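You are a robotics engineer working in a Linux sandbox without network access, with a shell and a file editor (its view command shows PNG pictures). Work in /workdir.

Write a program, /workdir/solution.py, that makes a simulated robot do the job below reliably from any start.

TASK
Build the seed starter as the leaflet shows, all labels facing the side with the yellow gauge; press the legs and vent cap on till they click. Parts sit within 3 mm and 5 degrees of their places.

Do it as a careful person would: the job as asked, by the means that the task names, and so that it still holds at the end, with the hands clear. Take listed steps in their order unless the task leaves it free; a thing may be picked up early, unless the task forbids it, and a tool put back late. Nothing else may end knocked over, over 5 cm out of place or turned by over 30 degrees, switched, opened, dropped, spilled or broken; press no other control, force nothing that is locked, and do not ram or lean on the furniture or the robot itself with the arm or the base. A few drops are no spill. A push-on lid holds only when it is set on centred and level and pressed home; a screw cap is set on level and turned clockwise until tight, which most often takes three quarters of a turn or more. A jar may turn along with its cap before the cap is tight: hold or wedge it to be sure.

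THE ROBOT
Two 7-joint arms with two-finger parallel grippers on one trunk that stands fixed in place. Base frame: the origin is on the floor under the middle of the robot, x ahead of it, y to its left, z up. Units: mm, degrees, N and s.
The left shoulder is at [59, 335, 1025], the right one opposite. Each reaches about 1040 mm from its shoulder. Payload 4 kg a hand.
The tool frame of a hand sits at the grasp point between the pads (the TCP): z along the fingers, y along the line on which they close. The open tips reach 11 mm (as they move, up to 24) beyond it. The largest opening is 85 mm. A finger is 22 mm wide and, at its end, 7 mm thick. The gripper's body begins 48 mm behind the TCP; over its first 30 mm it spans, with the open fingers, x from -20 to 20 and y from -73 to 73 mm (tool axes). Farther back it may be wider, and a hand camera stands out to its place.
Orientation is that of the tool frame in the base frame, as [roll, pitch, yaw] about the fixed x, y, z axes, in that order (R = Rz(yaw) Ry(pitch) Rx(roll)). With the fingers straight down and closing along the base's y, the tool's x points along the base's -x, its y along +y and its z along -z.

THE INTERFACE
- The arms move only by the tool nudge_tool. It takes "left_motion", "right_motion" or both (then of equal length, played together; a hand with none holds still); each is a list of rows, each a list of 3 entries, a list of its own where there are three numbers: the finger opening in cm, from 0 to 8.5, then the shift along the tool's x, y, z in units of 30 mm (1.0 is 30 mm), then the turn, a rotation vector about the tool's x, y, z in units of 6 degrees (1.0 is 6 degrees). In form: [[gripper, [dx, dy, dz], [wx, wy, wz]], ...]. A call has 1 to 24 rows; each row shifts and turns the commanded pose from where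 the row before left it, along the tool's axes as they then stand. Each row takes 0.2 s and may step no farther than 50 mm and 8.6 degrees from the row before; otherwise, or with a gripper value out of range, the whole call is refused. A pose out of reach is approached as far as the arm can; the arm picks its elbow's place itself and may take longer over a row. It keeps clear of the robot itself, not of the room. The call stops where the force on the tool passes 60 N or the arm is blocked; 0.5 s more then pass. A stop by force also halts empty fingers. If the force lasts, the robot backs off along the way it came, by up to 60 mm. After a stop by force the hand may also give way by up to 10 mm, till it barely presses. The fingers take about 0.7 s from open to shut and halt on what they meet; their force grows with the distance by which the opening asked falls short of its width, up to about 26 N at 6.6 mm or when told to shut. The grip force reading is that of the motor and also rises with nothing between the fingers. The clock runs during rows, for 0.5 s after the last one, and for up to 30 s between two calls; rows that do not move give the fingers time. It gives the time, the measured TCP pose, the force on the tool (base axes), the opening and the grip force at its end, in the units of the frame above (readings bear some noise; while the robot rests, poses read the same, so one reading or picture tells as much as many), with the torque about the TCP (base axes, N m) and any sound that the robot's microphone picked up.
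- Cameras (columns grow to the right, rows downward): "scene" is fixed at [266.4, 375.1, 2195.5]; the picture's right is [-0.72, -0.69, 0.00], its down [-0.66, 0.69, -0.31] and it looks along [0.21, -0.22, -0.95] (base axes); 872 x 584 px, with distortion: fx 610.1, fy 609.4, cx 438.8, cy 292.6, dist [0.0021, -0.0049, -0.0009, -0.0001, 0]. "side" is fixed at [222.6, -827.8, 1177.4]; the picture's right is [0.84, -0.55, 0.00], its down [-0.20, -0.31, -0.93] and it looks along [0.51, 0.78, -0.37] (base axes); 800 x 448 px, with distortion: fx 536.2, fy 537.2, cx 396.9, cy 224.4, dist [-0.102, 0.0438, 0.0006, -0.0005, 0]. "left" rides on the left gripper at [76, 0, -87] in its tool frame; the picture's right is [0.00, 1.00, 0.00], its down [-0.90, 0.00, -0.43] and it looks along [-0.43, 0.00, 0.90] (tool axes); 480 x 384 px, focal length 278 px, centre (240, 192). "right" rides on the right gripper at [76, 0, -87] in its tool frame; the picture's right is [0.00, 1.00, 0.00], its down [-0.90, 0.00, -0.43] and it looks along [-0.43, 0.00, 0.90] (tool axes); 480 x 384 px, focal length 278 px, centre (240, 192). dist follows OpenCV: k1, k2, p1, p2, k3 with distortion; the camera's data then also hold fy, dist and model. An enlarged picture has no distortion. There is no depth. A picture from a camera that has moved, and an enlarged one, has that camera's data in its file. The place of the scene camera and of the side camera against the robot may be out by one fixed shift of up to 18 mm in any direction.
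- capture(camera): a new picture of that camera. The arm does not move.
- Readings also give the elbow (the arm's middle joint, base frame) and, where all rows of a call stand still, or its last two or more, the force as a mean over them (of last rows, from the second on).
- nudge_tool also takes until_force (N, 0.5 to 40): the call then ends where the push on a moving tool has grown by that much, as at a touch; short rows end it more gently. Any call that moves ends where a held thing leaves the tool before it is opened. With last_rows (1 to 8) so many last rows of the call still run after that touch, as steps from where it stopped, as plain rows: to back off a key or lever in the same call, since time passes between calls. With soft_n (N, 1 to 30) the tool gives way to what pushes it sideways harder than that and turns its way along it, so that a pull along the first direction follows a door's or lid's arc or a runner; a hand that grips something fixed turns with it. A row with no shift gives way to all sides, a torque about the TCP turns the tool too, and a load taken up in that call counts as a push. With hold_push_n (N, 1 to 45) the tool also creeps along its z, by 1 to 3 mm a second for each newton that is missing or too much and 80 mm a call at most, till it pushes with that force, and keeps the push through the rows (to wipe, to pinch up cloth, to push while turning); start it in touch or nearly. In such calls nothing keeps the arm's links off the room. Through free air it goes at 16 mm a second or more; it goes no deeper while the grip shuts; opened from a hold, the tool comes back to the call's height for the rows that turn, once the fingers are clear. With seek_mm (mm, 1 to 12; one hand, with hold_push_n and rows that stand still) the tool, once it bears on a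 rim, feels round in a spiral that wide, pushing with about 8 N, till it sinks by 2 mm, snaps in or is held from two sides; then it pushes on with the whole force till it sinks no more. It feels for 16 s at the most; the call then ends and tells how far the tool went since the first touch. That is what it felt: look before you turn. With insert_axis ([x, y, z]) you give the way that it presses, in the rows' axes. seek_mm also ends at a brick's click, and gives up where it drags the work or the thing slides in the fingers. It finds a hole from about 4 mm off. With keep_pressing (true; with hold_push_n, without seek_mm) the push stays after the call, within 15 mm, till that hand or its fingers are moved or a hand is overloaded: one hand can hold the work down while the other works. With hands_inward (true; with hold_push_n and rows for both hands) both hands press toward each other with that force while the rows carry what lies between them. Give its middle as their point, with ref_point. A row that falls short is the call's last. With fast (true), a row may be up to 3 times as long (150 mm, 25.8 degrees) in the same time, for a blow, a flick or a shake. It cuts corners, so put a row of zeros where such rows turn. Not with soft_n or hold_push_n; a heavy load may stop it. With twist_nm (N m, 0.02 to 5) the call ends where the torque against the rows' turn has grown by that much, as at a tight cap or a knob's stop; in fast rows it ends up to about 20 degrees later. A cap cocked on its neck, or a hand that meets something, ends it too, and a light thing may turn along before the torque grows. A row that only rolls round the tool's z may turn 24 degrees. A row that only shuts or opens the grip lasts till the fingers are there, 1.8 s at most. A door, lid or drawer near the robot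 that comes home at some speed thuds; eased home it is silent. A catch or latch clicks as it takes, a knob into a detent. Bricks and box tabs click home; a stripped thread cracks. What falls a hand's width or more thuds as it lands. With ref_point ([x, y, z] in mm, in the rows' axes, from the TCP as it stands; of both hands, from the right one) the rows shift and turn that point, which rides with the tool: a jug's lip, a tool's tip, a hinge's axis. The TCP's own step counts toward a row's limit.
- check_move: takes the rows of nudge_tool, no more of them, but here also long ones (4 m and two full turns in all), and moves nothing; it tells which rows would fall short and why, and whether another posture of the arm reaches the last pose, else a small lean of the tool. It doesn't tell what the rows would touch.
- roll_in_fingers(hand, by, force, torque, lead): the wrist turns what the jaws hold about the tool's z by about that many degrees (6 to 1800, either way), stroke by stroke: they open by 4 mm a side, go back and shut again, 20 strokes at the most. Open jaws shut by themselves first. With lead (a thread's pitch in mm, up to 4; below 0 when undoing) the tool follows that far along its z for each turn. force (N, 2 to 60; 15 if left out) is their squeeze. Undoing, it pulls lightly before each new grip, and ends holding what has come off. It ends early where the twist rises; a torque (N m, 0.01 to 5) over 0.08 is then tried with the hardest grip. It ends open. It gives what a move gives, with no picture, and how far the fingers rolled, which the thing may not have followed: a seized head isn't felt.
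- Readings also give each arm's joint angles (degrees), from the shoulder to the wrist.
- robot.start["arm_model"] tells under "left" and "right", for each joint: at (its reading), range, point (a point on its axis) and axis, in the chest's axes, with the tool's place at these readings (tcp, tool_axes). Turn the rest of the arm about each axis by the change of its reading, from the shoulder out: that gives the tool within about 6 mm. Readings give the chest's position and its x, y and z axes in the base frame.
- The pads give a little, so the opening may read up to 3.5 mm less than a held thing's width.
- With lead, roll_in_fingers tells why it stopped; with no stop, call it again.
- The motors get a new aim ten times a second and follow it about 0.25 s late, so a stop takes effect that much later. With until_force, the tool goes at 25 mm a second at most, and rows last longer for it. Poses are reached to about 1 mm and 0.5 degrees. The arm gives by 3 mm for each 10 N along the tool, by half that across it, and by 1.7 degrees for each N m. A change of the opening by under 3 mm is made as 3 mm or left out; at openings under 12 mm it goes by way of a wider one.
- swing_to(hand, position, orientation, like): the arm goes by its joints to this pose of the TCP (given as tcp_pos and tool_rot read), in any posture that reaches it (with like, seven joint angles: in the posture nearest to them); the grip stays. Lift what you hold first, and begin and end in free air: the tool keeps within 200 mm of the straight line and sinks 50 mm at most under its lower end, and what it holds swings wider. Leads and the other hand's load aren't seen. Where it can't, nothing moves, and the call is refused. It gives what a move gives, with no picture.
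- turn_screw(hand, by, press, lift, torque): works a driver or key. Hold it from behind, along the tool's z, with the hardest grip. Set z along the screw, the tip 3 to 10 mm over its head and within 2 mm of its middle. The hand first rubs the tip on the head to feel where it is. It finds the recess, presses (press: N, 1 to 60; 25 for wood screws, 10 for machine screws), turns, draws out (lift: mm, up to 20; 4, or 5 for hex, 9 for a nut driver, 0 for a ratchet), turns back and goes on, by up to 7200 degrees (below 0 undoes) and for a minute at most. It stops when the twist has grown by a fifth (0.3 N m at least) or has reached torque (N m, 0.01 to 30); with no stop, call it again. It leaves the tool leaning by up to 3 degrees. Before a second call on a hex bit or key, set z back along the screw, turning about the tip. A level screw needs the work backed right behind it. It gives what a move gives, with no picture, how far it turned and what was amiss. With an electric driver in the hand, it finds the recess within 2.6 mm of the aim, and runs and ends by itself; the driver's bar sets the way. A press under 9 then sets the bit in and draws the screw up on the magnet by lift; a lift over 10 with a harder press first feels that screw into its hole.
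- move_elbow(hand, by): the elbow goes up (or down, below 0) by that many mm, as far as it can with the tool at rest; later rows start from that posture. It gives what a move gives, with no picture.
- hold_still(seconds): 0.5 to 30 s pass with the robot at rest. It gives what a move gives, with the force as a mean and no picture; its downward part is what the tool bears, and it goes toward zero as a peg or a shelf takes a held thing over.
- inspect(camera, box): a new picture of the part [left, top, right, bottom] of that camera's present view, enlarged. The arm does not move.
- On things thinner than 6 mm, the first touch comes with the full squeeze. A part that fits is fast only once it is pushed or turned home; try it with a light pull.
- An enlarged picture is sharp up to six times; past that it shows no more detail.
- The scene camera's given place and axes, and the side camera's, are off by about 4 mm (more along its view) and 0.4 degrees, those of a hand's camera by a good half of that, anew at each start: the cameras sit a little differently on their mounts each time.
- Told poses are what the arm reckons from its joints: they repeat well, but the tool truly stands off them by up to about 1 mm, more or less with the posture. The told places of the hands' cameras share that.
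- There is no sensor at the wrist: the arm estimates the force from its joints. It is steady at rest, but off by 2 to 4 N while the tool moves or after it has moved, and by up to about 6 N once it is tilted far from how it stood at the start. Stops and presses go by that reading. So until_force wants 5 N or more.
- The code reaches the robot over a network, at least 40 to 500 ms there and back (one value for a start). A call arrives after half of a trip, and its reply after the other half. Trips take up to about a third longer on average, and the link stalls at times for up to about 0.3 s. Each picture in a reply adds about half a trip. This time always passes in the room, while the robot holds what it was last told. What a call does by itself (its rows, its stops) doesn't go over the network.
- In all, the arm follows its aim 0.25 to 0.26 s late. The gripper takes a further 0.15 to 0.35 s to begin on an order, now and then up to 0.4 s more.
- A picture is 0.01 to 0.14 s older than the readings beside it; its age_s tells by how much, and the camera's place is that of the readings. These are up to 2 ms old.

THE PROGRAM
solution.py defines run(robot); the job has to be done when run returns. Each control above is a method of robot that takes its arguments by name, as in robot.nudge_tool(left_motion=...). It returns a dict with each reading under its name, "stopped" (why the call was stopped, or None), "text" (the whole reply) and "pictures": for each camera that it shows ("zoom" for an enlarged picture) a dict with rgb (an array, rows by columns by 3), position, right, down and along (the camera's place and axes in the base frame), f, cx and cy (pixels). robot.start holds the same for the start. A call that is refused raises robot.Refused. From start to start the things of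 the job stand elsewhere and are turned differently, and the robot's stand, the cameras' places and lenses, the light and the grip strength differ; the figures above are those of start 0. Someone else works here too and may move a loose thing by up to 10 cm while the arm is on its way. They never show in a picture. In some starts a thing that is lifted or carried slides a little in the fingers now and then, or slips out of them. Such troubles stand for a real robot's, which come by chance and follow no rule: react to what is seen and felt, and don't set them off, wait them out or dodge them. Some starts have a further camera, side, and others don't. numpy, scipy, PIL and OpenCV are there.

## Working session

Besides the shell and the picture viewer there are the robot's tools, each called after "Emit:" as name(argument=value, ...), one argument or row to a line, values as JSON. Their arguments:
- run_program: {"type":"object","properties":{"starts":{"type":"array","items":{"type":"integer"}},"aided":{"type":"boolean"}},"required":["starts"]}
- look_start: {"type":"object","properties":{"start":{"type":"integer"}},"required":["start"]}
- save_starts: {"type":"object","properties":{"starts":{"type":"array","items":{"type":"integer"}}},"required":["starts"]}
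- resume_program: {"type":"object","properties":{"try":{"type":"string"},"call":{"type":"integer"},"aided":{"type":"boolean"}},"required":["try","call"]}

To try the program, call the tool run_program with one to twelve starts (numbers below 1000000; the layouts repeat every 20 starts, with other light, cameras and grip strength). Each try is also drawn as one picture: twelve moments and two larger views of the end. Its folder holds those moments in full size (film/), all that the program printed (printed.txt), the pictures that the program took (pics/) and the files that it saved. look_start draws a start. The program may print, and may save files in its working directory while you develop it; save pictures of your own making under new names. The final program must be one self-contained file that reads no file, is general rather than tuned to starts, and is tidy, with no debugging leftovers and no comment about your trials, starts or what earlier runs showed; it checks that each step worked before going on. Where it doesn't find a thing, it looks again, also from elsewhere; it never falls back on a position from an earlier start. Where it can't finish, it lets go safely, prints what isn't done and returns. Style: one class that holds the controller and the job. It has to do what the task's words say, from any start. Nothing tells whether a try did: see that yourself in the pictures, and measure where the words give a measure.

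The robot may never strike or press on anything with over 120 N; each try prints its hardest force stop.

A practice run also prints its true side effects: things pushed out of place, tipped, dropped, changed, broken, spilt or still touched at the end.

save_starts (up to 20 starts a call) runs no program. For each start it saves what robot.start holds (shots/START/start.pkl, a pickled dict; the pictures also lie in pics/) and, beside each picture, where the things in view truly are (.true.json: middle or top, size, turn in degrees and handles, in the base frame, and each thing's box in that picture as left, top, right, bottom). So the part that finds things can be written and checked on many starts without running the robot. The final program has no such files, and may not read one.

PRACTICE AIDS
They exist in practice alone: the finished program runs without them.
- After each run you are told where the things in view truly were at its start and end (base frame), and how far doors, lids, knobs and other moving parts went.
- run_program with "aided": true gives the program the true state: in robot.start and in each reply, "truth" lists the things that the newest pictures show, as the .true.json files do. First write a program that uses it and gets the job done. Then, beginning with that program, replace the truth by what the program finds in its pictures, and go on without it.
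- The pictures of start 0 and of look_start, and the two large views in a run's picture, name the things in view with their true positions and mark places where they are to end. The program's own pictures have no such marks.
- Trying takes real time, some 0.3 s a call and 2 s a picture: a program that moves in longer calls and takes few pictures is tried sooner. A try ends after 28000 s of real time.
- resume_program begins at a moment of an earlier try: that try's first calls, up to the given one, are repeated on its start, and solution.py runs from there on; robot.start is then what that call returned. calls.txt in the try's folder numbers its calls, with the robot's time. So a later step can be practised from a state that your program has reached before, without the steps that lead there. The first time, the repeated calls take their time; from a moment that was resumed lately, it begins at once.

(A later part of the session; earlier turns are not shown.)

```bash
cd /workdir; cat src/45_survey.py src/50_plan.py
```

```text
    def recognise(self, pictures, kind, spot):
        """A thing of this kind at a spot of the table, with the score of its outlines."""
        x, y, yaw = spot
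        if kind == "leg":
            guesses = [lying((x, y, self.table + 8), yaw + turn, 50) for turn in (90, -90)]
        else:
            guesses = [upright((x, y, self.table + (13 if kind == "deck" else 0)), yaw)]
        pose, score = max((self.fit(pictures, kind, guess, spread_of(kind)) for guess in guesses),
                          key=lambda found: found[1])
        if kind == "pot":
            pose = self.along_slot(pictures, pose)
        return Record(kind=kind, pose=pose, score=score, loose=True, exact=False, barred=[])

    def along_slot(self, pictures, pose):
        """A pot's pose, turned so that its dark slot lies along its y axis."""
        line = np.c_[np.zeros(8), [-9, -8, -7, -6, 6, 7, 8, 9], np.full(8, 57.0)]

        def lightness(turned):
            points = carried(turned, line)
            return sum(np.log(self.sample(picture, self.project(picture, points)[0][None])
                              + 8).mean() for picture in pictures
                       if self.in_sight(picture, carried(pose, [(0, 0, 57)]))[0])
        return min((pose, pose @ upright((0, 0, 0), 90)), key=lightness)

    def standing(self):
        """All known things that are in no hand."""
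        held = [load.thing for load in self.load.values() if load]
        return [thing for thing in self.things if not any(thing is each for each in held)]

    def screens(self, thing):
        """What may hide a thing from a camera; of the dome only the chimney does."""
        return [(other.pose, SHAPES[other.kind].boxes[-1 if other.kind == "dome" else 0:])
                for other in self.things
                if other is not thing and np.linalg.norm(other.pose - thing.pose) < 300]

    def views(self, hand, point, distance):
        """Reachable poses, clear of all things, from which a hand's camera looks at a point."""
        tools = np.array([tool_pose(point, heading, lean) @ pose_at(
            -carried(CAMERA_MOUNT, (0, -0.15 * distance, distance)))
            for heading in range(-180, 180, 15) for lean in (0, 12, 25, 38, 50)])
        costs = self.strain(hand, tools)
        return [(cost, tool) for cost, tool in zip(costs, tools)
                if cost < 6 and self.aloft(hand, tool)[2, 3] < tool[2, 3] + 5]

    def sight_tray(self, hand):
        """Pictures of the tray from several sides, each with the pegs and their pixels."""
        self.give_way(hand)
        self.grip[hand] = 85.0
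        arm = azimuth(self.tray.pose[:3, 3] - self.shoulder[hand])
        pegs = np.array([(x, y, 12) for x, y in PEG_PLACES])
        sightings = []
        for turn, lean in ((0, 25), (-55, 25), (-100, 0), (55, 25), (100, 0)):
            guess = self.tray.pose
            options = self.views(hand, guess[:3, 3], 285)
            self.require(options, "reaching over the tray")
            _, tool = min(options, key=lambda option: option[0] + (
                (self.heading(hand, option[1]) - arm - turn) / 15) ** 2
                + ((180 - tilt_of(option[1]) - lean) / 20) ** 2)
            self.travel(hand, tool)
            picture = self.capture(hand)
            spots = self.spot([picture], np.tile(guess[:2, 3], 2) + (-200, -240, 200, 240),
                              ["tray"])["tray"]
            if not spots:
                continue
            pose = self.recognise([picture], "tray", spots[0]).pose
            pose, score = self.fit([picture], "tray", pose, (2, 2, 5, 0.4, 0.4, 1))
            if pose[:3, 0] @ guess[:3, 0] < 0:
                pose = pose @ upright((0, 0, 0), 180)
            if score > 0.6:
                self.tray.pose = upright(pose[:3, 3], turn_of(pose)[2])
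                seen = pegs[self.in_sight(picture, carried(pose, pegs))]
                sightings.append((picture, seen, self.project(picture, carried(pose, seen))[0]))
        self.require(len(sightings) > 2, "finding the tray")
        return sightings

    def touch_floor(self, hand, tool):
        """The table's height, as felt on the tray's floor with shut fingers."""
        self.grip[hand] = 0.0
        self.travel(hand, raised(tool, 16))
        self.require(self.feel_down(hand, raised(tool, -14), 1.0) > 1, "feeling the tray's floor")
        height = self.tool(hand)[2, 3] - tip_reach(0) - TRAY_FLOOR
        self.glide(hand, self.aloft(hand, tool))
        return height

    def calibrate(self):
        """Finds the tray's pose and how each hand's camera sits on its mount."""
        def touch_pose(hand):
            point = carried(self.tray.pose, (-45, 50 * HANDS[hand], TRAY_FLOOR + tip_reach(0)))
            return tool_pose(point, 0)
        order = sorted(HANDS, key=lambda hand: -self.strain(hand, touch_pose(hand)))
        sightings = [each for hand in order for each in self.sight_tray(hand)]
        self.table = self.touch_floor(order[1], touch_pose(order[1]))

        def misses(values):
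            self.tray.pose = upright((*values[:2], self.table), values[2])
            errors = values[3:].reshape(2, 2, 3)
            self.camera_error.update(zip(HANDS, (pose_at(*error) for error in errors)))
            found = [(errors / [[10], [1.25]]).ravel()]
            for picture, seen, pixels in sightings:
                picture.pose = picture.told @ self.camera_error[picture.camera]
                found.append((self.project(picture, carried(self.tray.pose, seen))[0]
                              - pixels).ravel())
            return np.concatenate(found)
        first = np.r_[self.tray.pose[:2, 3], turn_of(self.tray.pose)[2], np.zeros(12)]
        misses(least_squares(misses, first, loss="soft_l1", f_scale=0.5).x)

    def gauge_side(self, pictures, tray):
        """The tray's pose, turned so that the yellow gauge lies towards its -x."""
        def yellowness(pose):
            middle = carried(pose, (-100, 0, 0))
            view = self.top_view(pictures, np.tile(middle[:2], 2) + (-25, -25, 25, 25),
                                 self.table + 25)
            return np.nansum(np.maximum(view[..., 1] - view[..., 2] - 0.6, 0))
        return max((tray, tray @ upright((0, 0, 0), 180)), key=yellowness)

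    def bench(self):
        """The part of the table that the job takes up."""
        return np.tile(self.tray.pose[:2, 3], 2) + (-260, -660, 400, 660)

    def scene_pictures(self):
        """The scene camera's view of the bench, whole and in enlarged pieces."""
        for hand in HANDS:
            self.park(hand)
        whole = self.capture("scene")
        area = self.bench()
        cells = np.array([(x, y, self.table) for x in np.linspace(*area[::2], 12)
                          for y in np.linspace(*area[1::2], 24)])
        pixels, depth = self.project(whole, cells[self.in_sight(whole, cells)])
        size = np.array(whole.rgb.shape[1::-1])
        tile = size * min(whole.focal[0] / np.median(depth), 1.0)
        low, high = np.maximum(pixels.min(0) - 8, 0), np.minimum(pixels.max(0) + 8, size)
        counts = np.maximum(np.ceil((high - low - tile) / (0.92 * tile)), 0).astype(int) + 1
        corners = [np.minimum(corner, size - tile)
                   for corner in product(*map(np.linspace, low, high - tile, counts))]
        return [whole] + [self.enlarge("scene", corner, corner + tile) for corner in corners
                          if ((pixels > corner) & (pixels < corner + tile)).all(1).sum() > 6]

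    def find_tray(self):
        """Locates the tray and makes all three cameras agree about it."""
        for hand in HANDS:
            self.park(hand)
        whole = self.capture("scene")
        spots = self.spot([whole], (250, -500, 1050, 500), ["tray"])["tray"]
        self.require(spots, "finding the tray")
        seen = upright((*spots[0][:2], self.table), wrapped(2 * spots[0][2]) / 2)
        self.tray = Record(kind="tray", pose=seen, loose=False)
        self.things = [self.tray]
        self.calibrate()
        for hand in HANDS:
            self.park(hand)
        pixels, _ = self.project(whole, carried(seen, oblong(140, 180, 0)))
        close = [self.enlarge("scene", np.maximum(pixels.min(0), 0), pixels.max(0))]
        for spread in ((7, 7, 12, 0.3, 0.3, 3), (1, 1, 8, 0.2, 0.2, 0.5)):
            seen, _ = self.fit(close, "tray", seen, spread)
        self.camera_error["scene"] = self.tray.pose @ inverse(seen)
        close[0].pose = self.camera_error["scene"] @ close[0].told
        self.tray.pose = self.gauge_side(close, self.tray.pose)

    def take_stock(self, pictures, area, kinds):
        """Adds the loose things that the pictures show and that are not known yet."""
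        for kind, spots in self.spot(pictures, area, kinds).items():
            missing = SIGHTS[kind].count - sum(thing.kind == kind for thing in self.things)
            found = [self.recognise(pictures[-max(len(pictures) - 1, 1):], kind, spot)
                     for spot in spots if missing]
            for thing in sorted(found, key=lambda thing: -thing.score):
                if (missing and thing.score > SIGHTS[kind].sure
                        and self.gap([middle_of(thing)], self.standing())[0] > 3):
                    self.things.append(thing)
                    missing -= 1

    def survey(self):
        """Forgets where the loose things were and finds them with the scene camera."""
        pictures = self.scene_pictures()
        kinds = [kind for kind in SIGHTS if kind != "tray"]
        self.things = [thing for thing in self.things if not (thing.loose and thing.kind in kinds)]
        self.take_stock(pictures, self.bench(), kinds)

    def read_rack(self):
        """Looks at the rack and notes which label stands in which of its slots."""
        self.things = [thing for thing in self.things
                       if not (thing.loose and thing.kind in LABEL_ORDER)]
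        rack = next((thing for thing in self.things if thing.kind == "rack"), None)
        if not rack:
            return
        middle = carried(rack.pose, (0, 0, 50))
        options = [(cost + ((abs(np.degrees(np.arcsin((tool @ CAMERA_MOUNT)[:3, 2] @ rack.pose[:3, 0])))
                             - 30) / 8) ** 2 + 4 * (tool[:3, 1] @ rack.pose[:3, 0]) ** 2, hand, tool)
                   for hand in HANDS for cost, tool in self.views(hand, middle, 270)]
        if not options:
            return
        _, hand, tool = min(options, key=lambda option: option[0])
        self.give_way(hand)
        self.grip[hand] = 85.0
        self.travel(hand, tool)
        picture = self.close_up(hand, carried(rack.pose, skin([box(18, 111, 0, 86)], 500)), 15)
        rack.pose, _ = self.fit([picture], "rack", rack.pose, (5, 7, 0.5, 0.2, 0.2, 2))
        if rack.pose[0, 0] < 0:
            rack.pose = rack.pose @ upright((0, 0, 0), 180)
        for place in RACK_PLACES:
            foot = rack.pose @ pose_at((0, place, RACK_FLOOR))
            fits = [(*self.fit([picture], kind, foot, (1.5, 2, 0.5, 1, 2, 2),
                               screens=[(rack.pose, SHAPES["rack"].boxes)]), kind)
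                    for kind in LABEL_ORDER]
            face = carried(foot, list(product([0], (-7, -6, 6, 7), (50, 60, 70))))
            red, green, blue = np.median(np.log(self.sample(
                picture, self.project(picture, face)[0][None]) + 8)[0], axis=0)
            colour = np.argmax([red - green - 0.5, green - blue - 0.55, blue - red - 0.2])
            pose, score, kind = fits[colour]
            if score > 0.5:
                self.things.append(Record(kind=kind, pose=pose, loose=True, exact=True, barred=[]))

    # ------------------------------------------------------------------------ choosing grasps

    def strain(self, hand, tools):
        """How hard poses are for an arm with its elbow up; infinite where it cannot."""
        wrist = self.wrist(hand, tools)
        span = np.linalg.norm(wrist, axis=-1)
        droop = np.arccos(np.clip((span ** 2 + FOREARM ** 2 - UPPER_ARM ** 2)
                                  / (2 * span * FOREARM), -1, 1))
        pitch, turn = np.arcsin(wrist[..., 2] / span) - droop, np.radians(azimuth(wrist))
        forearm = np.stack([np.cos(pitch) * np.cos(turn), np.cos(pitch) * np.sin(turn),
                            np.sin(pitch)], -1)
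        bend = np.degrees(np.arccos(np.clip((forearm * tools[..., :3, 2]).sum(-1), -1, 1)))
        twist = abs(self.heading(hand, tools) - np.degrees(turn))
        excess = [(span - 680) / 30, (380 - span) / 50, (bend - 95) / 10, (28 - bend) / 12,
                  (twist - 90) / 40]
        able = (span < LONGEST_SPAN - 2) & (span > 290) & (bend < 112) & (twist < 155)
        return np.where(able, (np.maximum(excess, 0) ** 2).sum(0), np.inf)

    def effort(self, hand, tools, lift):
        """The strain of poses together with that of the way straight up from them."""
        above = tools.copy()
        above[..., 2, 3] += lift
        return np.maximum(self.strain(hand, tools), self.strain(hand, above))

    @staticmethod
    def gap(points, things):
        """The distance of each point from the nearest of the things."""
        points = np.asarray(points, float)
        nearest = np.full(len(points), np.inf)
        for thing in things:
            local = carried(inverse(thing.pose), points)[:, None]
            boxes = SHAPES[thing.kind].boxes
            outside = np.maximum(np.maximum(boxes[:, :3] - local, local - boxes[:, 3:]), 0)
            nearest = np.minimum(nearest, np.sqrt((outside ** 2).sum(-1).min(-1)))
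        return nearest

    def crowding(self, tool, opening, thing):
        """How close the hand comes to all else but a thing; infinite where it would touch."""
        fingers, body = (carried(tool, points) for points in hand_points(round(opening)))
        near = [other for other in self.standing()
                if other is not getattr(thing, "original", thing)
                and np.linalg.norm(other.pose[:2, 3] - tool[:2, 3]) < 330]
        top = max(carried(other.pose, SHAPES[other.kind].points)[:, 2].max()
                  for other in near + [self.tray]) + 25
        finger_gap = self.gap(fingers[fingers[:, 2] < top], near).min(initial=np.inf)
        body_gap = min(self.gap(body[body[:, 2] < top], near).min(initial=np.inf),
                       body[:, 2].min() - self.table, self.leaflet_gap(tool, body))
        if finger_gap < 0.8 or body_gap < 6:
            return np.inf
        return (max(5 - finger_gap, 0) / 2) ** 2 + (max(20 - body_gap, 0) / 8) ** 2

    def leaflet_gap(self, tool, points):
        """The leaflet leans back from behind the tray and from behind all that lies there."""
        tray = self.tray.pose[:3, 3]
        foot = max(tray[0] + 135, tool[0, 3] + 45)
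        points = points[abs(points[:, 1] - tray[1]) < 260]
        return (0.77 * (foot - points[:, 0]) + 0.64 * (points[:, 2] - self.table)).min(
            initial=np.inf)

    def grasps(self, thing):
        """Ways to hold a thing as it stands now, as tool poses in its own frame."""
        around = range(0, 360, 15)
        if thing.kind == "leg":
            return [grasp((0, 0, LEG_HOLD), heading, lean, 16) for lean in LEANS
                    for heading in around]
        if thing.kind == "deck":
            depth = np.clip(self.table + 2.5 - thing.pose[2, 3], -7, 0)
            return [grasp((x, 0, depth), heading, lean, width, cost) for lean in LEANS
                    for x, width, cost, headings in ((0, 24, 0, (90, 270)), (29, 72, 1, (0, 180)),
                                                     (-29, 72, 1, (0, 180)))
                    for heading in headings]
        if thing.kind == "pot":
            return [grasp((0, 0, 48), heading, lean, 50) for lean in LEANS
                    for heading in (0, 90, 180, 270)]
        if thing.kind == "dome":
            return [grasp((0, 0, 88), heading, lean, 30) for lean in LEANS for heading in around]
        if thing.kind == "cap":
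            return [grasp((0, 0, 2), heading, lean, 38) for lean in LEANS for heading in around]
        return [grasp((0, 0, 56), heading, lean, width, cost) for lean in LEANS
                for width, cost, headings in ((2.2, 0, (90, 270)), (18, 1.5, (0, 180)))
                for heading in headings]

    @staticmethod
    def level_frame(leg):
        """The frame under a lying leg's middle with x towards its pin, in the leg's own."""
        return inverse(leg.pose) @ upright(middle_of(leg) - (0, 0, 8), azimuth(leg.pose[:3, 2]))

    def giving_grasps(self, leg):
        """Holds on a lying leg's socket end, which leave the rest free for the other hand."""
        return [grasp((x, 0, 2), heading, lean, 16, cost + (heading == 0), self.level_frame(leg))
                for heading, leans in ((180, (-30, -15, 0, 15)), (0, (0, 15, 30)))
                for lean in leans for x, cost in ((-18, 0), (-22, 1))]

    def freeing_grasps(self, leg):
        """All holds on a lying leg: by its sides, by its pin or by its ends."""
        holds = [((x, 0, 2), (0, 180), 16, abs(x + 5) / 15) for x in (-27, -18, -5, 8, 17)]
        holds += [((0, y, 2), (90 + skew, 270 + skew), 50, 1 + abs(y) / 6 + abs(skew) / 4)
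                  for y in (-6, 0, 6) for skew in (-22, -11, 0, 11, 22) if abs(y * skew) < 100]
        holds += [((28, 0, 2), (0, 180), 8, 3)]
        return [grasp(point, heading, lean, width, cost, self.level_frame(leg))
                for point, headings, width, cost in holds for heading in headings for lean in LEANS]

    def plan(self, thing, grasps, seats, hands=HANDS, fetch=True):
        """The easiest clear way to take a thing and to set it on one of the seats, or None."""
        options = []
        tools = np.array([each.tool for each in grasps])
        for hand in hands:
            costs = np.array([each.cost for each in grasps])[:, None]
            if fetch:
                costs = costs + self.effort(hand, thing.pose @ tools, 60)[:, None]
            if seats:
                costs = costs + self.effort(hand, np.array(seats)[None] @ tools[:, None],
                                            ENTRY[thing.kind] + 15)
            options += [(costs[index], hand, *index) for index in zip(*np.where(costs < 30))]
        best, plays = None, {}
        for cost, hand, number, place in sorted(options):
            if best and cost >= best.cost:
                break
            hold = grasps[number]
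            if fetch and number not in plays:
                plays[number] = self.best_play(thing, hold)
            crowd, play = plays.get(number, (0, 16))
            cost, drop = cost + crowd, 0.0
            if seats and cost < (best.cost if best else np.inf):
                crowd, drop = min(
                    (self.crowding(raised(seats[place] @ hold.tool, drop), hold.width + 5, thing)
                     + drop / 5, drop) for drop in ((0, 10) if thing.kind == "pot" else (0,)))
                cost += crowd
            if cost < (best.cost if best else np.inf):
                best = Record(cost=cost, hand=hand, grasp=hold, play=play, drop=drop,
                              seat=seats[place] if seats else None, taker=None, aside=False)
        return best

    def best_play(self, thing, hold):
        """The crowding of a grasp with the widest opening that suits the place."""
        tool = thing.pose @ hold.tool
        if any(np.linalg.norm(tool[:3, 3] - bar[:3, 3]) < 15 and abs(tool[:3, 1] @ bar[:3, 1]) > 0.9
               for bar in thing.barred):
            return np.inf, 0
        best = (np.inf, 0)
        for play in (16, 10, 5):
            opening = np.clip(hold.width + play, 12, 85)
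            best = min(best, (self.crowding(tool, opening, thing) + (16 - play) / 8, play))
            if best[0] < 0.7:
                break
        return best

    @staticmethod
    def like_seats(kind, seat):
        """All poses that a part's symmetry makes as good as a seat."""
        count = 1 if kind in LABEL_ORDER else SHAPES[kind].turns or 24
        return [seat @ upright((0, 0, 0), 360 * k / count) for k in range(count)]


    def plan_hand_over(self, leg, seats):
        """One hand lifts a lying leg, the other takes it over upright and seats it."""
        taking = [grasp((0, 0, LEG_HOLD), 0, lean, 16) for lean in (0, 10, 20, 30, 38)]
        plans = []
        for giver in HANDS:
            plan = self.plan(leg, self.giving_grasps(leg), None, [giver])
            taker = plan and self.plan(leg, taking, seats, [other_hand(giver)], fetch=False)
            if taker:
                plan.taker, plan.cost = taker, plan.cost + 2 * taker.cost
                plans.append(plan)
        return min(plans, key=lambda plan: plan.cost, default=None)

    def plan_aside(self, thing, seats):
        """A way to move a thing to a clear place from where it can be taken better."""
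        if thing.kind == "leg" and tilt_of(thing.pose) > 45:
            floor = self.tray.pose @ pose_at((-15, 0, TRAY_FLOOR))
            places = [floor @ upright((0, 0, 0), yaw) @ inverse(self.level_frame(thing))
                      for yaw in range(0, 360, 30)]
            grasps = self.freeing_grasps(thing)
        else:
            outline = skin(SHAPES[thing.kind].boxes, 15)
            others = [other for other in self.standing() if other is not thing]
            places = [upright((*spot, self.table), yaw)
                      for spot in self.vacant for yaw in (0, 45, 90, 135)]
            places = [place for place in places
                      if self.gap(carried(place, outline), others).min() > 15]
            grasps = self.grasps(thing)
        ghosts = [Record(kind=thing.kind, pose=place, barred=[], original=thing)
                  for place in places]
        onward = [(self.plan_direct(ghost, seats), ghost.pose) for ghost in ghosts]
        onward = [(plan.cost, place) for plan, place in onward if plan]
        if not onward:
            return None
        least = min(cost for cost, _ in onward)
        plan = self.plan(thing, grasps, [place for cost, place in onward if cost < least + 1.5])
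        if plan:
            plan.aside, plan.cost = True, plan.cost + least + 2
        return plan

    def plan_direct(self, thing, seats):
        if thing.kind == "leg" and tilt_of(thing.pose) > 45:
            return self.plan_hand_over(thing, seats)
        return self.plan(thing, self.grasps(thing), seats)

    def route(self, things, seats):
        """The best first move to bring one of the things to one of the seats, with that thing."""
        plans = []
        for planner in (self.plan_direct, self.plan_aside):
            plans += [(plan, thing) for thing in things for plan in [planner(thing, seats)] if plan]
            if any(plan.cost < 6 for plan, _ in plans):
                break
        return min(plans, key=lambda each: each[0].cost, default=(None, None))
```

```bash
cd /workdir; cat src/60_skills.py dev/hook.py dev/env.py dev/build.py
```

```text
    # ------------------------------------------------------------------------- looking closely

    def viewpoint(self, hand, tool, thing):
        """A clear pose over a tool pose from which the hand's camera sees most of a thing."""
        load = self.load[hand]
        options = []
        for rise, ahead, aside in product((0, 60), (0, -35, 35, -70), (0, -35, 35)):
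            shift = carried(upright((0, 0, 0), self.heading(hand, tool)), (ahead, aside, 0))
            pose = self.within_reach(hand, raised(self.aloft(hand, shifted(tool, shift)), rise))
            if load:
                load.thing.pose = pose @ load.hold
            view = self.view_from(hand, pose, load.width if load else 85)
            points = carried(thing.pose, SHAPES[thing.kind].points)
            seen = self.in_sight(view, points[::2], self.screens(thing)).mean()
            options.append((np.hypot(ahead, aside) / 600 + rise / 1000 - seen
                            + min(self.strain(hand, pose), 20) / 40, len(options), pose))
        return min(options)[2]

    def refit(self, picture, thing, spread, pivot=None):
        """Corrects a thing's pose by a picture; False if it does not show there."""
        pose, score = self.fit([picture], thing.kind, thing.pose, spread, pivot,
                               self.screens(thing))
        if score < CONVINCING.get(thing.kind, 0.55):
            return False
        thing.pose = pose
        return True

    def look_at(self, hand, thing, spread, pivot=None):
        points = carried(thing.pose, SHAPES[thing.kind].points)
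        return self.refit(self.close_up(hand, points, 2.5 * max(spread[:3]) + 3), thing, spread,
                          pivot)

    def confirm(self, hand, thing):
        """Makes sure of a loose thing's place and of its neighbours' before the hand goes down."""
        picture = self.close_up(hand, carried(thing.pose, SHAPES[thing.kind].points), 55)
        for other in self.standing():
            if other.loose and other is not thing and not other.exact and self.gap(
                    carried(thing.pose, SHAPES[thing.kind].points), [other]).min() < 60:
                other.exact = self.refit(picture, other, spread_of(other.kind))
        thing.exact = self.refit(picture, thing, spread_of(thing.kind))
        if thing.exact and thing.kind == "pot":
            thing.pose = self.along_slot([picture], thing.pose)
        return thing.exact

    def check_load(self, hand):
        """Measures how the load really sits in the fingers."""
        load = self.load[hand]
        self.require(self.holds(hand), f"keeping hold of the {load.thing.kind}")
        for spread in ((2, 0.3, 2, 0.5, 4, 1), (6, 0.3, 6, 0.5, 12, 2)):
            load.thing.pose = self.tool(hand) @ load.hold
            if self.look_at(hand, load.thing, spread, self.tool(hand) @ load.pivot):
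                load.hold = inverse(self.tool(hand)) @ load.thing.pose
                return
        self.require(load.width > 6, f"seeing the {load.thing.kind} in the fingers")

    # ------------------------------------------------------------------------- handling things

    def holds(self, hand):
        return self.load[hand] and -5 < self.opening(hand) - self.load[hand].width < 4

    def take_hold(self, hand, thing, hold):
        """Shuts the fingers on a thing; they centre it between them."""
        self.set_grip(hand, 0)
        slip = (inverse(self.tool(hand)) @ thing.pose @ hold.tool)[:3, 3] * (1, 0, 1)
        place = pose_at(slip) @ inverse(hold.tool)
        self.load[hand] = Record(thing=thing, hold=place, pivot=place @ hold.pivot,
                                 width=hold.width)
        self.require(self.holds(hand), f"gripping the {thing.kind}")

    def let_go(self, hand, play=6):
        load = self.load[hand]
        self.set_grip(hand, max(load.width + play, 12))
        load.thing.pose = self.tool(hand) @ load.hold
        self.load[hand] = None

    def rise(self, hand):
        self.aim[hand] = self.tool(hand)
        return self.glide(hand, self.aloft(hand, self.aim[hand]), pace=30)

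    def pick(self, thing, plan, seats):
        """Lifts a thing after a close look at it; returns the plan as that look leaves it."""
        self.give_way(plan.hand)
        self.grip[plan.hand] = 85.0
        self.travel(plan.hand, self.viewpoint(plan.hand, thing.pose @ plan.grasp.tool, thing))
        self.require(self.confirm(plan.hand, thing), f"finding the {thing.kind} at its place")
        plan, _ = self.route([thing], seats)
        self.require(plan, f"finding a grasp on the {thing.kind}")
        hand, tool = plan.hand, thing.pose @ plan.grasp.tool
        self.give_way(hand)
        self.require(self.travel(hand, self.aloft(hand, tool)), f"reaching the {thing.kind}")
        self.set_grip(hand, max(plan.grasp.width + plan.play, 12))
        top = carried(thing.pose, SHAPES[thing.kind].points)[:, 2].max()
        above = max(top - self.lowest(hand, tool), 0) + 12
        clear = self.glide(hand, raised(tool, above), pace=30)
        if not clear or self.feel_down(hand, tool, step=4) > 3:
            thing.barred.append(tool)
            raise RuntimeError(f"getting the fingers round the {thing.kind}")
        self.take_hold(hand, thing, plan.grasp)
        if thing.kind in ("pot", "dome"):
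            self.vacant.append(thing.pose[:2, 3])
        self.require(self.rise(hand) and self.holds(hand), f"lifting the {thing.kind}")
        return plan

    def hand_over(self, giver, plan):
        """Holds a leg out over the tray, pin up, for the other hand to take."""
        taker, load = plan.hand, self.load[giver]
        side = HANDS[giver]
        point = np.minimum(self.tray.pose[:3, 3], (640, np.inf, np.inf))
        lean = np.sign(load.hold[0, 2]) * (45 + plan.grasp.lean / 2)
        tool = raised(self.aloft(giver, tool_pose(point, -90 * side * np.sign(lean), lean)), 10)
        self.require(self.travel(giver, tool), "carrying the leg")
        self.check_load(giver)
        leg = self.tool(giver) @ load.hold
        towards = inverse(leg)[:3, :3] @ -tool[:3, 2]
        load.thing.pose = leg @ upright((0, 0, 0), azimuth(towards))
        load.hold = inverse(self.tool(giver)) @ load.thing.pose
        goal = load.thing.pose @ plan.grasp.tool
        self.grip[taker] = 40.0
        self.require(self.travel(taker, goal @ pose_at((0, 0, -60))) and self.glide(
            taker, goal, pace=12) and self.holds(giver), "reaching for the leg")
        self.take_hold(taker, load.thing, plan.grasp)
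        self.let_go(giver, 16)
        self.glide(giver, tool @ pose_at((0, 0, -80)), pace=25)
        self.park(giver)

    def lower_load(self, plan, base):
        """Brings the load down on its seat, aiming anew each time that it catches on something."""
        hand, load = plan.hand, self.load[plan.hand]
        kind = load.thing.kind
        for nudge in ((0, 0), (0, 0), (1.2, 0), (-1.2, 0), (0, 1.2), (0, -1.2)):
            seat, goal = plan.seat, plan.seat @ inverse(load.hold)
            view = self.viewpoint(hand, goal, base) if base else self.aloft(hand, goal)
            self.require(self.travel(hand, view), f"carrying the {kind}")
            self.check_load(hand)
            if base:
                before = base.pose
                self.look_at(hand, base, (1.5, 1.5, 0.3, 0.2, 0.2, 1))
                top = carried(inverse(before), raised(seat, ENTRY[kind])[:3, 3])
                seat = shifted(seat, (carried(base.pose, top) - carried(before, top)) * (1, 1, 0))
                base.pose = before
            goal = shifted(seat, (*nudge, plan.drop)) @ inverse(load.hold)
            entry = 5 if plan.aside else ENTRY[kind] - plan.drop
            self.require(self.glide(hand, self.aloft(hand, goal), raised(goal, entry + 7), pace=30),
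                         f"bringing the {kind} down")
            beyond = 0 if plan.drop or plan.aside else 5
            short = self.feel_down(hand, raised(goal, -beyond), 2.5 if entry > 20 else 1.2) - beyond
            self.require(self.holds(hand), f"keeping hold of the {kind}")
            if short < CLICK_TRAVEL.get(kind, 0) + 3:
                return
            self.rise(hand)
        raise RuntimeError(f"fitting the {kind} in")

    def press(self, hand):
        """Pushes the load straight down till it clicks; the arm gives most along the tool."""
        tool = self.aim[hand] = self.tool(hand)
        way = np.array([0, 0, -1.0]) - 0.6 * tool[2, 2] * tool[:3, 2]
        self.sounds = ""
        self.follow(hand, [shifted(tool, way / -way[2] * depth) for depth in range(1, 25)],
                    until_force=27)
        return bool(self.sounds)

    def check_seat(self, hand, thing, seat):
        """Whether a thing that was let go stands on its seat; notes its pose either way."""
        thing.pose = seat
        self.grip[hand] = 85.0
        self.travel(hand, self.viewpoint(hand, self.aim[hand], thing))
        self.require(self.look_at(hand, thing, (2, 2, 1.5, 2, 2, 2)),
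                     f"seeing the {thing.kind} on its seat")
        miss = inverse(seat) @ thing.pose
        return (np.linalg.norm(middle_of(thing) - carried(seat, (0, 0, SHAPES[thing.kind].height / 2))) < 3
                and np.linalg.norm(turn_of(miss)[:2 + bool(SHAPES[thing.kind].turns)]) < 4.5)

    # --------------------------------------------------------------------------------- the job

    def loose(self, kind):
        return [thing for thing in self.things if thing.kind == kind and thing.loose]

    def search(self, kind):
        if kind in LABEL_ORDER:
            self.read_rack()
        else:
            self.survey()

    def recover(self):
        for hand in HANDS:
            if self.load[hand]:
                self.let_go(hand)
            self.rise(hand)

    def install(self, kind, base, offset):
        """Brings a part of this kind to its seat on a base and returns it."""
        seat = base.pose @ pose_at(offset)
        seats = self.like_seats(kind, seat)
        trouble = "finding a part"
        for _ in range(4):
            try:
                plan, thing = self.route(self.loose(kind), seats)
                self.require(plan, f"finding a {kind} that can be taken")
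                plan = self.pick(thing, plan, seats)
                if plan.taker:
                    self.hand_over(plan.hand, plan.taker)
                    plan = plan.taker
                self.lower_load(plan, base if kind in AIMED and not plan.aside else None)
                clicked = plan.aside or kind not in CLICK_TRAVEL or self.press(plan.hand)
                self.let_go(plan.hand)
                thing.barred = []
                self.rise(plan.hand)
                if not plan.aside and self.check_seat(plan.hand, thing, seat) and clicked:
                    thing.pose, thing.loose = seat, False
                    return thing
            except (RuntimeError, self.robot.Refused) as error:
                trouble = error
                self.recover()
                self.search(kind)
        raise RuntimeError(trouble)

    def build(self):
        self.find_tray()
        self.survey()
        self.read_rack()
        pegs = [Record(kind="peg", pose=self.tray.pose @ pose_at((*place, 0)), loose=False)
                for place in PEG_PLACES]
        self.things += pegs
        for peg in pegs:
            self.install("leg", peg, (0, 0, TRAY_FLOOR))
        deck = self.install("deck", self.tray, (0, 0, DECK_LEVEL))
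        pots = [self.install("pot", deck, (*place, TRAY_FLOOR - DECK_LEVEL))
                for place in POT_PLACES]
        for pot, kind in zip(pots, 2 * LABEL_ORDER):
            self.install(kind, pot, (0, 0, SLOT_FLOOR))
        dome = self.install("dome", deck, (0, 0, DECK_PLATE))
        self.install("cap", dome, (0, 0, CAP_LEVEL))
        for hand in HANDS:
            self.park(hand)


def run(robot):
    SeedStarterBuilder(robot).build()
# ---- development hook: logging and overlays
import pickle, time as _time
np.set_printoptions(suppress=True, precision=2, linewidth=200)
_LOG = open('log.txt', 'w'); _B = SeedStarterBuilder; _N = Record(calls=0, pics=0, fits=0, depth=0)
def log(*a): print('  ' * _N.depth + ' '.join(str(x) for x in a), file=_LOG, flush=True)
def P(T): return '[%.1f %.1f %.1f | yaw %.1f tilt %.1f]' % (*T[:3, 3], azimuth(T[:3, 2]) if 45 < tilt_of(T) < 135 else azimuth(T[:3, 0]), tilt_of(T))
def _s(v):
    if isinstance(v, np.ndarray) and v.shape == (4, 4): return P(v)
    if isinstance(v, Record):
        if hasattr(v, 'grasp'): return 'plan(%s cost %.1f lean %s w %s play %s drop %s)' % (v.hand, v.cost, v.grasp.lean, v.grasp.width, v.play, v.drop)
        if hasattr(v, 'kind') and hasattr(v, 'pose'): return v.kind + P(v.pose)
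        return 'rec'
    if isinstance(v, (list, tuple)): return '(%s)' % ','.join(_s(x) for x in v) if len(v) < 4 else '<%d>' % len(v)
    if isinstance(v, float): return '%.2f' % v
    return str(v)[:60]
def _wrap(name):
    f = getattr(_B, name, None)
    if not f: return
    def g(self, *a, **k):
        log('>', name, *[_s(x) for x in a], '@%d t=%.0f' % (_N.calls, self.readings['time_s'])); _N.depth += 1
        try: r = f(self, *a, **k)
        finally: _N.depth -= 1
        if r is not None: log('<', name, _s(r))
        return r
    setattr(_B, name, g)
for _n in "find_tray touch_floor survey sweep read_rack install pick hand_over lower_load press check_seat feel_down check_load recover".split(): _wrap(_n)
class _Count:
    def __init__(s, r): s._r = r; s.start = r.start; s.Refused = r.Refused
    def __getattr__(s, n):
        f = getattr(s._r, n)
        def g(**k):
            _N.calls += 1
            try: r = f(**k)
            except s._r.Refused as e: log('REFUSED', n, e); raise
            if r.get('stopped') and 'as much as was asked' not in r['stopped']: log('STOP', r['stopped'][:150])
            if r.get('heard'): log('HEARD', r['heard'], '@%d' % _N.calls)
            for l in r['text'].split('\n'):
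                if 'reach' in l or 'slid' in l or 'slip' in l: log('NOTE', l[:200])
            return r
        return g
_fit = _B.fit
def _fit2(self, pictures, kind, guess, spread, pivot=None, screens=()):
    pose, score = _fit(self, pictures, kind, guess, spread, pivot, screens)
    pic = pictures[0]
    if pic.camera != 'scene':
        _N.fits += 1; im = np.ascontiguousarray(pic.rgb[:, :, ::-1].clip(0, 255).astype(np.uint8))
        for T, c in ((guess, (255, 0, 255)), (pose, (0, 255, 255))):
            for u in self.project(pic, carried(T, self.outline(pic, kind, T, screens)[0]))[0]: cv2.circle(im, (int(u[0] * 16), int(u[1] * 16)), 12, c, -1, cv2.LINE_AA, 4)
        name = 'f%03d' % _N.fits; cv2.putText(im, '%s %.2f' % (kind, score), (150, 14), 0, .45, (0, 255, 255)); cv2.imwrite(name + '.jpg', im)
        pickle.dump(dict(pic={**vars(pic), 'rgb': pic.rgb.clip(0, 255).round().astype(np.uint8)}, kind=kind, guess=guess, spread=spread, pivot=pivot, screens=list(screens), pose=pose), open(name + '.pkl', 'wb'))
        pv = upright(carried(guess, (0, 0, SHAPES[kind].height / 2))) if pivot is None else pivot
        d = inverse(pv) @ pose @ inverse(guess) @ pv
        log(name, kind, '%.2f' % score, P(pose), 'd', d[:3, 3].round(1), turn_of(d).round(1))
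    return pose, score
_B.fit = _fit2
_init = _B.__init__
def _init2(self, robot): _init(self, _Count(robot))
_B.__init__ = _init2
def dump(b):
    for t in b.things: log('   ', t.kind, P(t.pose), 'mid', middle_of(t).round(1), 'loose' if t.loose else 'fixed', round(getattr(t, 'score', 0), 2))
_req = _B.require
def _req2(ok, what):
    if not ok: log('FAIL', what)
    _req(ok, what)
_B.require = staticmethod(_req2)
_inst = _B.install
def _inst2(self, *a):
    pickle.dump({k: v for k, v in vars(self).items() if k not in ('robot', 'readings', 'lens')}, open('state%d.pkl' % _N.calls, 'wb'))
    return _inst(self, *a)
_B.install = _inst2
_fd = _B.feel_down
def _fd2(self, hand, goal, *a, **k):
    m0 = self.tool(hand); r = _fd(self, hand, goal, *a, **k); m = self.tool(hand)
    log('  miss before', (m0 - goal)[:2, 3], 'after', (m - goal)[:2, 3], 'rot', turn_of(m @ inverse(goal)), 'F', self.force(hand), 'w', self.opening(hand))
    return r
_B.feel_down = _fd2
_pr = _B.press
def _pr2(self, hand, *a):
    m0 = self.tool(hand); r = _pr(self, hand, *a); m = self.tool(hand)
    log('  pressed', (m - m0)[:3, 3], 'rot', turn_of(m @ inverse(m0)), 'F', self.force(hand), 'w', self.opening(hand)); return r
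_B.press = _pr2
_th = _B.take_hold
def _th2(self, hand, *a):
    try: _th(self, hand, *a)
    finally: log('  held w', self.opening(hand), 'F', self.force(hand))
_B.take_hold = _th2
import traceback
_run = run
def run(robot):
    try: _run(robot)
    except Exception: log(traceback.format_exc()); print(traceback.format_exc()[-300:])
    log('calls', _N.calls)
import sys,time,json,pickle,glob,os; sys.path.insert(0,'/workdir/dev'); import build
G=build.load(); globals().update({k:v for k,v in G.items() if k!='__name__'})
np.set_printoptions(suppress=True,precision=2,linewidth=200)
def builder(s=0): return SeedStarterBuilder(Record(start=pickle.load(open(f'/workdir/shots/{s%20}/start.pkl','rb'))))
def loadfit(f):
    d=pickle.load(open(f,'rb')); p=Record(**d['pic']); p.rgb=p.rgb.astype(np.float32); d['pic']=p; return Record(**d)
def P(T): return '[%.1f %.1f %.1f | yaw %.1f tilt %.1f]' % (*T[:3, 3], azimuth(T[:3, 2]) if 45 < tilt_of(T) < 135 else azimuth(T[:3, 0]), tilt_of(T))
def back(pic,uv,z):
    r=pic.pose[:3,:3]@np.r_[(np.array(uv,float)-pic.centre)/pic.focal,1]; o=pic.pose[:3,3]; return o+r*(z-o[2])/r[2]
def overlay(b,pic,kind,poses,screens=(),sc=1):
    im=np.ascontiguousarray(pic.rgb[:,:,::-1].clip(0,255).astype(np.uint8)); im=cv2.resize(im,None,fx=sc,fy=sc,interpolation=cv2.INTER_CUBIC)
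    for T,c in zip(poses,((0,255,255),(255,0,255),(0,255,0))):
        for u in b.project(pic,carried(T,b.outline(pic,kind,T,screens)[0]))[0]:
            u=(u+.5)*sc-.5; cv2.circle(im,(int(u[0]*16),int(u[1]*16)),12,c,-1,cv2.LINE_AA,4)
    return im
import glob,sys
def text(): return ''.join(open(f).read() for f in sorted(glob.glob('/workdir/src/*.py')))
def load():
    g={'__name__':'sol'}; t=text(); open('/tmp/sol.py','w').write(t); exec(compile(t,'/tmp/sol.py','exec'),g); return g
if __name__=='__main__':
    t=text()
    for f in sys.argv[1:]: t+='\n\n'+open(f).read()
    compile(t,'solution.py','exec'); open('/workdir/solution.py','w').write(t)
```

```bash
cd /workdir; ls runs runs/012_start6 | head -40; grep -n "install\|FAIL\|STOP\|HEARD" runs/012_start6/log.txt | head -80
```

```text
runs:
002_start0
003_start0
004_start0
004_start1
004_start2
004_start3
005_start6
006_start6
007_start0
007_start1
007_start2
007_start3
007_start4
007_start5
007_start6
007_start7
007_start8
007_start9
008_start10
008_start11
008_start12
008_start13
008_start14
008_start15
008_start16
008_start17
008_start18
008_start19
009_start6
010_start6
011_start0
011_start6
012_start6

runs/012_start6:
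calls.txt
f001.jpg
f001.pkl
f002.jpg
49:> install leg peg[664.6 -31.4 739.0 | yaw 0.2 tilt 0.0] (0,0,3.00) @52 t=117
70:    HEARD snap @80
76:< install leg[664.6 -31.4 742.0 | yaw 0.2 tilt 0.0]
77:> install leg peg[664.1 172.6 739.0 | yaw 0.2 tilt 0.0] (0,0,3.00) @83 t=183
98:    HEARD snap @114
104:< install leg[664.1 172.6 742.0 | yaw 0.2 tilt 0.0]
105:> install leg peg[564.6 -31.7 739.0 | yaw 0.2 tilt 0.0] (0,0,3.00) @117 t=261
126:    HEARD snap @148
132:< install leg[564.6 -31.7 742.0 | yaw 0.2 tilt 0.0]
133:> install leg peg[564.1 172.3 739.0 | yaw 0.2 tilt 0.0] (0,0,3.00) @151 t=339
154:    HEARD snap @182
160:< install leg[564.1 172.3 742.0 | yaw 0.2 tilt 0.0]
161:> install deck tray[614.3 70.4 739.0 | yaw 0.2 tilt 0.0] (0,0,43.00) @185 t=416
178:< install deck[614.3 70.4 782.0 | yaw 0.2 tilt 0.0]
179:> install pot deck[614.3 70.4 782.0 | yaw 0.2 tilt 0.0] (36,60,-40.00) @203 t=452
186:    FAIL gripping the pot
207:< install pot[650.2 130.5 742.0 | yaw 0.2 tilt 0.0]
208:> install pot deck[614.3 70.4 782.0 | yaw 0.2 tilt 0.0] (36,0,-40.00) @240 t=515
226:< install pot[650.3 70.5 742.0 | yaw 0.2 tilt 0.0]
227:> install pot deck[614.3 70.4 782.0 | yaw 0.2 tilt 0.0] (36,-60,-40.00) @256 t=542
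244:< install pot[650.5 10.5 742.0 | yaw 0.2 tilt 0.0]
245:> install pot deck[614.3 70.4 782.0 | yaw 0.2 tilt 0.0] (-36,60,-40.00) @272 t=569
262:< install pot[578.2 130.3 742.0 | yaw 0.2 tilt 0.0]
263:> install pot deck[614.3 70.4 782.0 | yaw 0.2 tilt 0.0] (-36,0,-40.00) @290 t=603
272:    STOP stopped in row 10 (left hand): the held thing left the tool; the commanded pose is now the measured one
273:    HEARD thud @299
274:    FAIL carrying the pot
276:    HEARD thud @300
294:< install pot[578.3 70.3 742.0 | yaw 0.2 tilt 0.0]
295:> install pot deck[614.3 70.4 782.0 | yaw 0.2 tilt 0.0] (-36,-60,-40.00) @328 t=660
296:  FAIL finding a pot that can be taken
299:  FAIL finding a pot that can be taken
302:  FAIL finding a pot that can be taken
305:  FAIL finding a pot that can be taken
316:    pots = [self.install("pot", deck, (*place, TRAY_FLOOR - DECK_LEVEL))
323:  File "solution.py", line 1392, in install
```

View /workdir/data/s6/leaf.png

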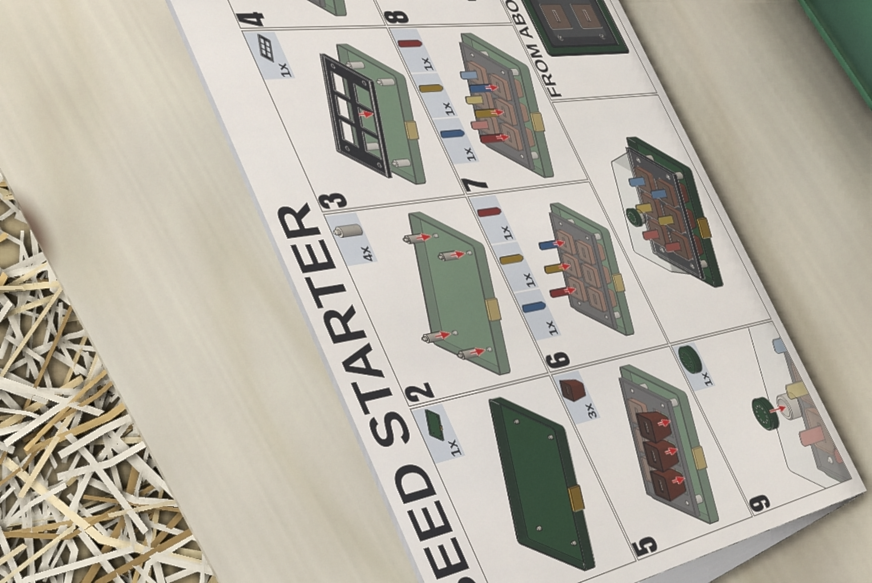

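```bash
cd /workdir; cat dev/mont.py; python dev/mont.py /tmp/leaf.jpg 5 0.45 $(for i in $(seq 0 19); do echo data/s$i/leaf.png; done); sed -n 179,207p runs/012_start6/log.txt; sed -n 263,296p runs/012_start6/log.txt
```

```text
import sys,cv2,numpy as np
# mont.py out cols scale files...
out,cols,sc=sys.argv[1],int(sys.argv[2]),float(sys.argv[3])
ims=[]
for f in sys.argv[4:]:
    im=cv2.imread(f); im=cv2.resize(im,None,fx=sc,fy=sc,interpolation=cv2.INTER_AREA if sc<1 else cv2.INTER_CUBIC)
    cv2.putText(im,f.split('/')[-1][:-4],(3,14),cv2.FONT_HERSHEY_SIMPLEX,0.45,(0,255,255),1); ims.append(im)
H=max(i.shape[0] for i in ims); W=max(i.shape[1] for i in ims)
R=(len(ims)+cols-1)//cols
o=np.zeros((R*H,cols*W,3),np.uint8)
for j,im in enumerate(ims): o[(j//cols)*H:(j//cols)*H+im.shape[0],(j%cols)*W:(j%cols)*W+im.shape[1]]=im
cv2.imwrite(out,o)
> install pot deck[614.3 70.4 782.0 | yaw 0.2 tilt 0.0] (36,60,-40.00) @203 t=452
  > pick pot[450.0 182.4 738.7 | yaw 55.4 tilt 0.1] plan(left cost 0.3 lean 10 w 50 play 16 drop 0) ([650.2 130.5 742.0 | yaw 0.2 tilt 0.0],[650.2 130.5 742.0 | yaw -179.8 tilt 0.0]) @203 t=452
    f067 pot 0.94 [435.8 282.2 738.5 | yaw 65.5 tilt 0.2] d [ 0.1  3.1 -0.3] [-0.   0.   0.4]
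    f068 pot 0.92 [449.6 184.7 737.5 | yaw 55.2 tilt 0.3] d [-0.3  2.5 -1.2] [-0.3  0.2 -0.1]
    > feel_down left [449.1 183.9 808.3 | yaw 55.2 tilt 170.3] @210 t=468
    < feel_down 0.17
      miss before [-0.74 -0.  ] after [ 0.16 -0.  ] rot [-0.45  0.04  0.22] F [0.4 0.3 1.3] w 66.4
    FAIL gripping the pot
      held w 0.0 F [0.4 0.3 1.4]
  > recover @212 t=471
  > survey @214 t=474
  > pick pot[555.1 469.1 738.8 | yaw 16.9 tilt 1.2] plan(left cost 0.3 lean 10 w 50 play 16 drop 0) ([650.2 130.5 742.0 | yaw 0.2 tilt 0.0],[650.2 130.5 742.0 | yaw -179.8 tilt 0.0]) @223 t=482
    f069 pot 0.92 [447.6 463.1 738.2 | yaw 169.4 tilt 0.3] d [ 1.5  2.3 -0.6] [-0.2 -0.1  0.2]
    f070 pot 0.83 [556.6 471.5 737.4 | yaw 17.3 tilt 1.2] d [ 1.6  2.4 -1.4] [-0.1  0.2  0.4]
    > feel_down left [555.9 469.7 808.2 | yaw 17.1 tilt 170.1] @229 t=495
    < feel_down -0.07
      miss before [ 0.61 -0.35] after [ 0.11 -0.45] rot [ 0.13 -0.36  0.12] F [-0.3  0.6  0.9] w 66.4
      held w 49.6 F [-0.4  0.6  0.7]
  < pick plan(left cost 0.3 lean 10 w 50 play 16 drop 0)
  > lower_load plan(left cost 0.3 lean 10 w 50 play 16 drop 0) None @232 t=501
    > check_load left @234 t=505
      f071 pot 0.81 [649.4 129.9 871.2 | yaw 0.4 tilt 0.9] d [-0.1  0.2  0.1] [-0.7  0.4  0.3]
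    > feel_down left [648.8 130.2 808.0 | yaw -0.3 tilt 169.6] 2.50 @236 t=506
    < feel_down 5.69
      miss before [-0.98  0.18] after [1.72 0.38] rot [ 0.06 -0.05  0.19] F [-0.9  0.3  1.1] w 49.6
  > check_seat left pot[652.0 130.9 742.7 | yaw 0.3 tilt 0.1] [650.2 130.5 742.0 | yaw 0.2 tilt 0.0] @239 t=515
    f072 pot 0.99 [652.0 129.4 742.9 | yaw 0.2 tilt 0.3] d [ 1.9 -1.1  0.9] [-0.   0.3  0. ]
  < check_seat True
< install pot[650.2 130.5 742.0 | yaw 0.2 tilt 0.0]
> install pot deck[614.3 70.4 782.0 | yaw 0.2 tilt 0.0] (-36,0,-40.00) @290 t=603
  > pick pot[447.6 463.1 738.2 | yaw 169.4 tilt 0.3] plan(left cost 1.0 lean 0 w 50 play 16 drop 0) ([578.3 70.3 742.0 | yaw 0.2 tilt 0.0],[578.3 70.3 742.0 | yaw -179.8 tilt 0.0]) @290 t=603
    f083 pot 0.98 [448.0 462.5 737.3 | yaw 169.0 tilt 0.5] d [ 0.4 -0.4 -0.9] [-0.3  0.1 -0.4]
    > feel_down left [447.9 463.1 806.5 | yaw 79.0 tilt 179.5] @295 t=611
    < feel_down 0.68
      miss before [ 0.27 -0.35] after [0.27 0.35] rot [ 0.13 -0.05 -0.33] F [0.1 0.3 1. ] w 66.4
      held w 49.6 F [0.7 0.  1.3]
  < pick plan(left cost 1.0 lean 0 w 50 play 16 drop 0)
  > lower_load plan(left cost 1.0 lean 0 w 50 play 16 drop 0) None @298 t=616
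    STOP stopped in row 10 (left hand): the held thing left the tool; the commanded pose is now the measured one
    HEARD thud @299
    FAIL carrying the pot
  > recover @299 t=619
    HEARD thud @300
  > survey @301 t=621
  > pick pot[520.5 313.1 738.7 | yaw 44.2 tilt 0.4] plan(left cost 1.0 lean 0 w 50 play 16 drop 0) ([578.3 70.3 742.0 | yaw 0.2 tilt 0.0],[578.3 70.3 742.0 | yaw -179.8 tilt 0.0]) @310 t=626
    f084 pot 0.92 [520.5 317.2 737.6 | yaw 44.0 tilt 0.5] d [ 0.1  3.9 -1.1] [ 0.3  0.2 -0.2]
    > feel_down left [521.1 317.3 806.8 | yaw -46.0 tilt 179.5] @317 t=641
    < feel_down 0.12
      miss before [-0.06 -0.18] after [-0.36  0.42] rot [ 0.04 -0.2   0.01] F [-0.2  0.1  0.6] w 66.4
      held w 49.6 F [-0.6  0.5  0.1]
  < pick plan(left cost 1.0 lean 0 w 50 play 16 drop 0)
  > lower_load plan(left cost 1.0 lean 0 w 50 play 16 drop 0) None @320 t=647
    > check_load left @321 t=650
      f085 pot 0.69 [578.5 70.7 866.0 | yaw 0.6 tilt 1.3] d [-1.2 -0.4 -3.1] [ 0.5 -1.   0.5]
    > feel_down left [578.7 69.0 809.9 | yaw -90.3 tilt 178.8] 2.50 @324 t=652
    < feel_down 1.76
      miss before [ 0.51 -0.3 ] after [0.01 1.1 ] rot [ 0.06 -0.42  0.03] F [-0.3  0.7  2.2] w 49.6
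  > check_seat left pot[578.0 71.8 737.9 | yaw 0.2 tilt 0.4] [578.3 70.3 742.0 | yaw 0.2 tilt 0.0] @327 t=660
    f086 pot 0.81 [578.7 71.2 742.4 | yaw -0.4 tilt 0.8] d [0.3 0.4 0.3] [ 0.8 -0.1 -0.6]
  < check_seat True
< install pot[578.3 70.3 742.0 | yaw 0.2 tilt 0.0]
> install pot deck[614.3 70.4 782.0 | yaw 0.2 tilt 0.0] (-36,-60,-40.00) @328 t=660
  FAIL finding a pot that can be taken
```

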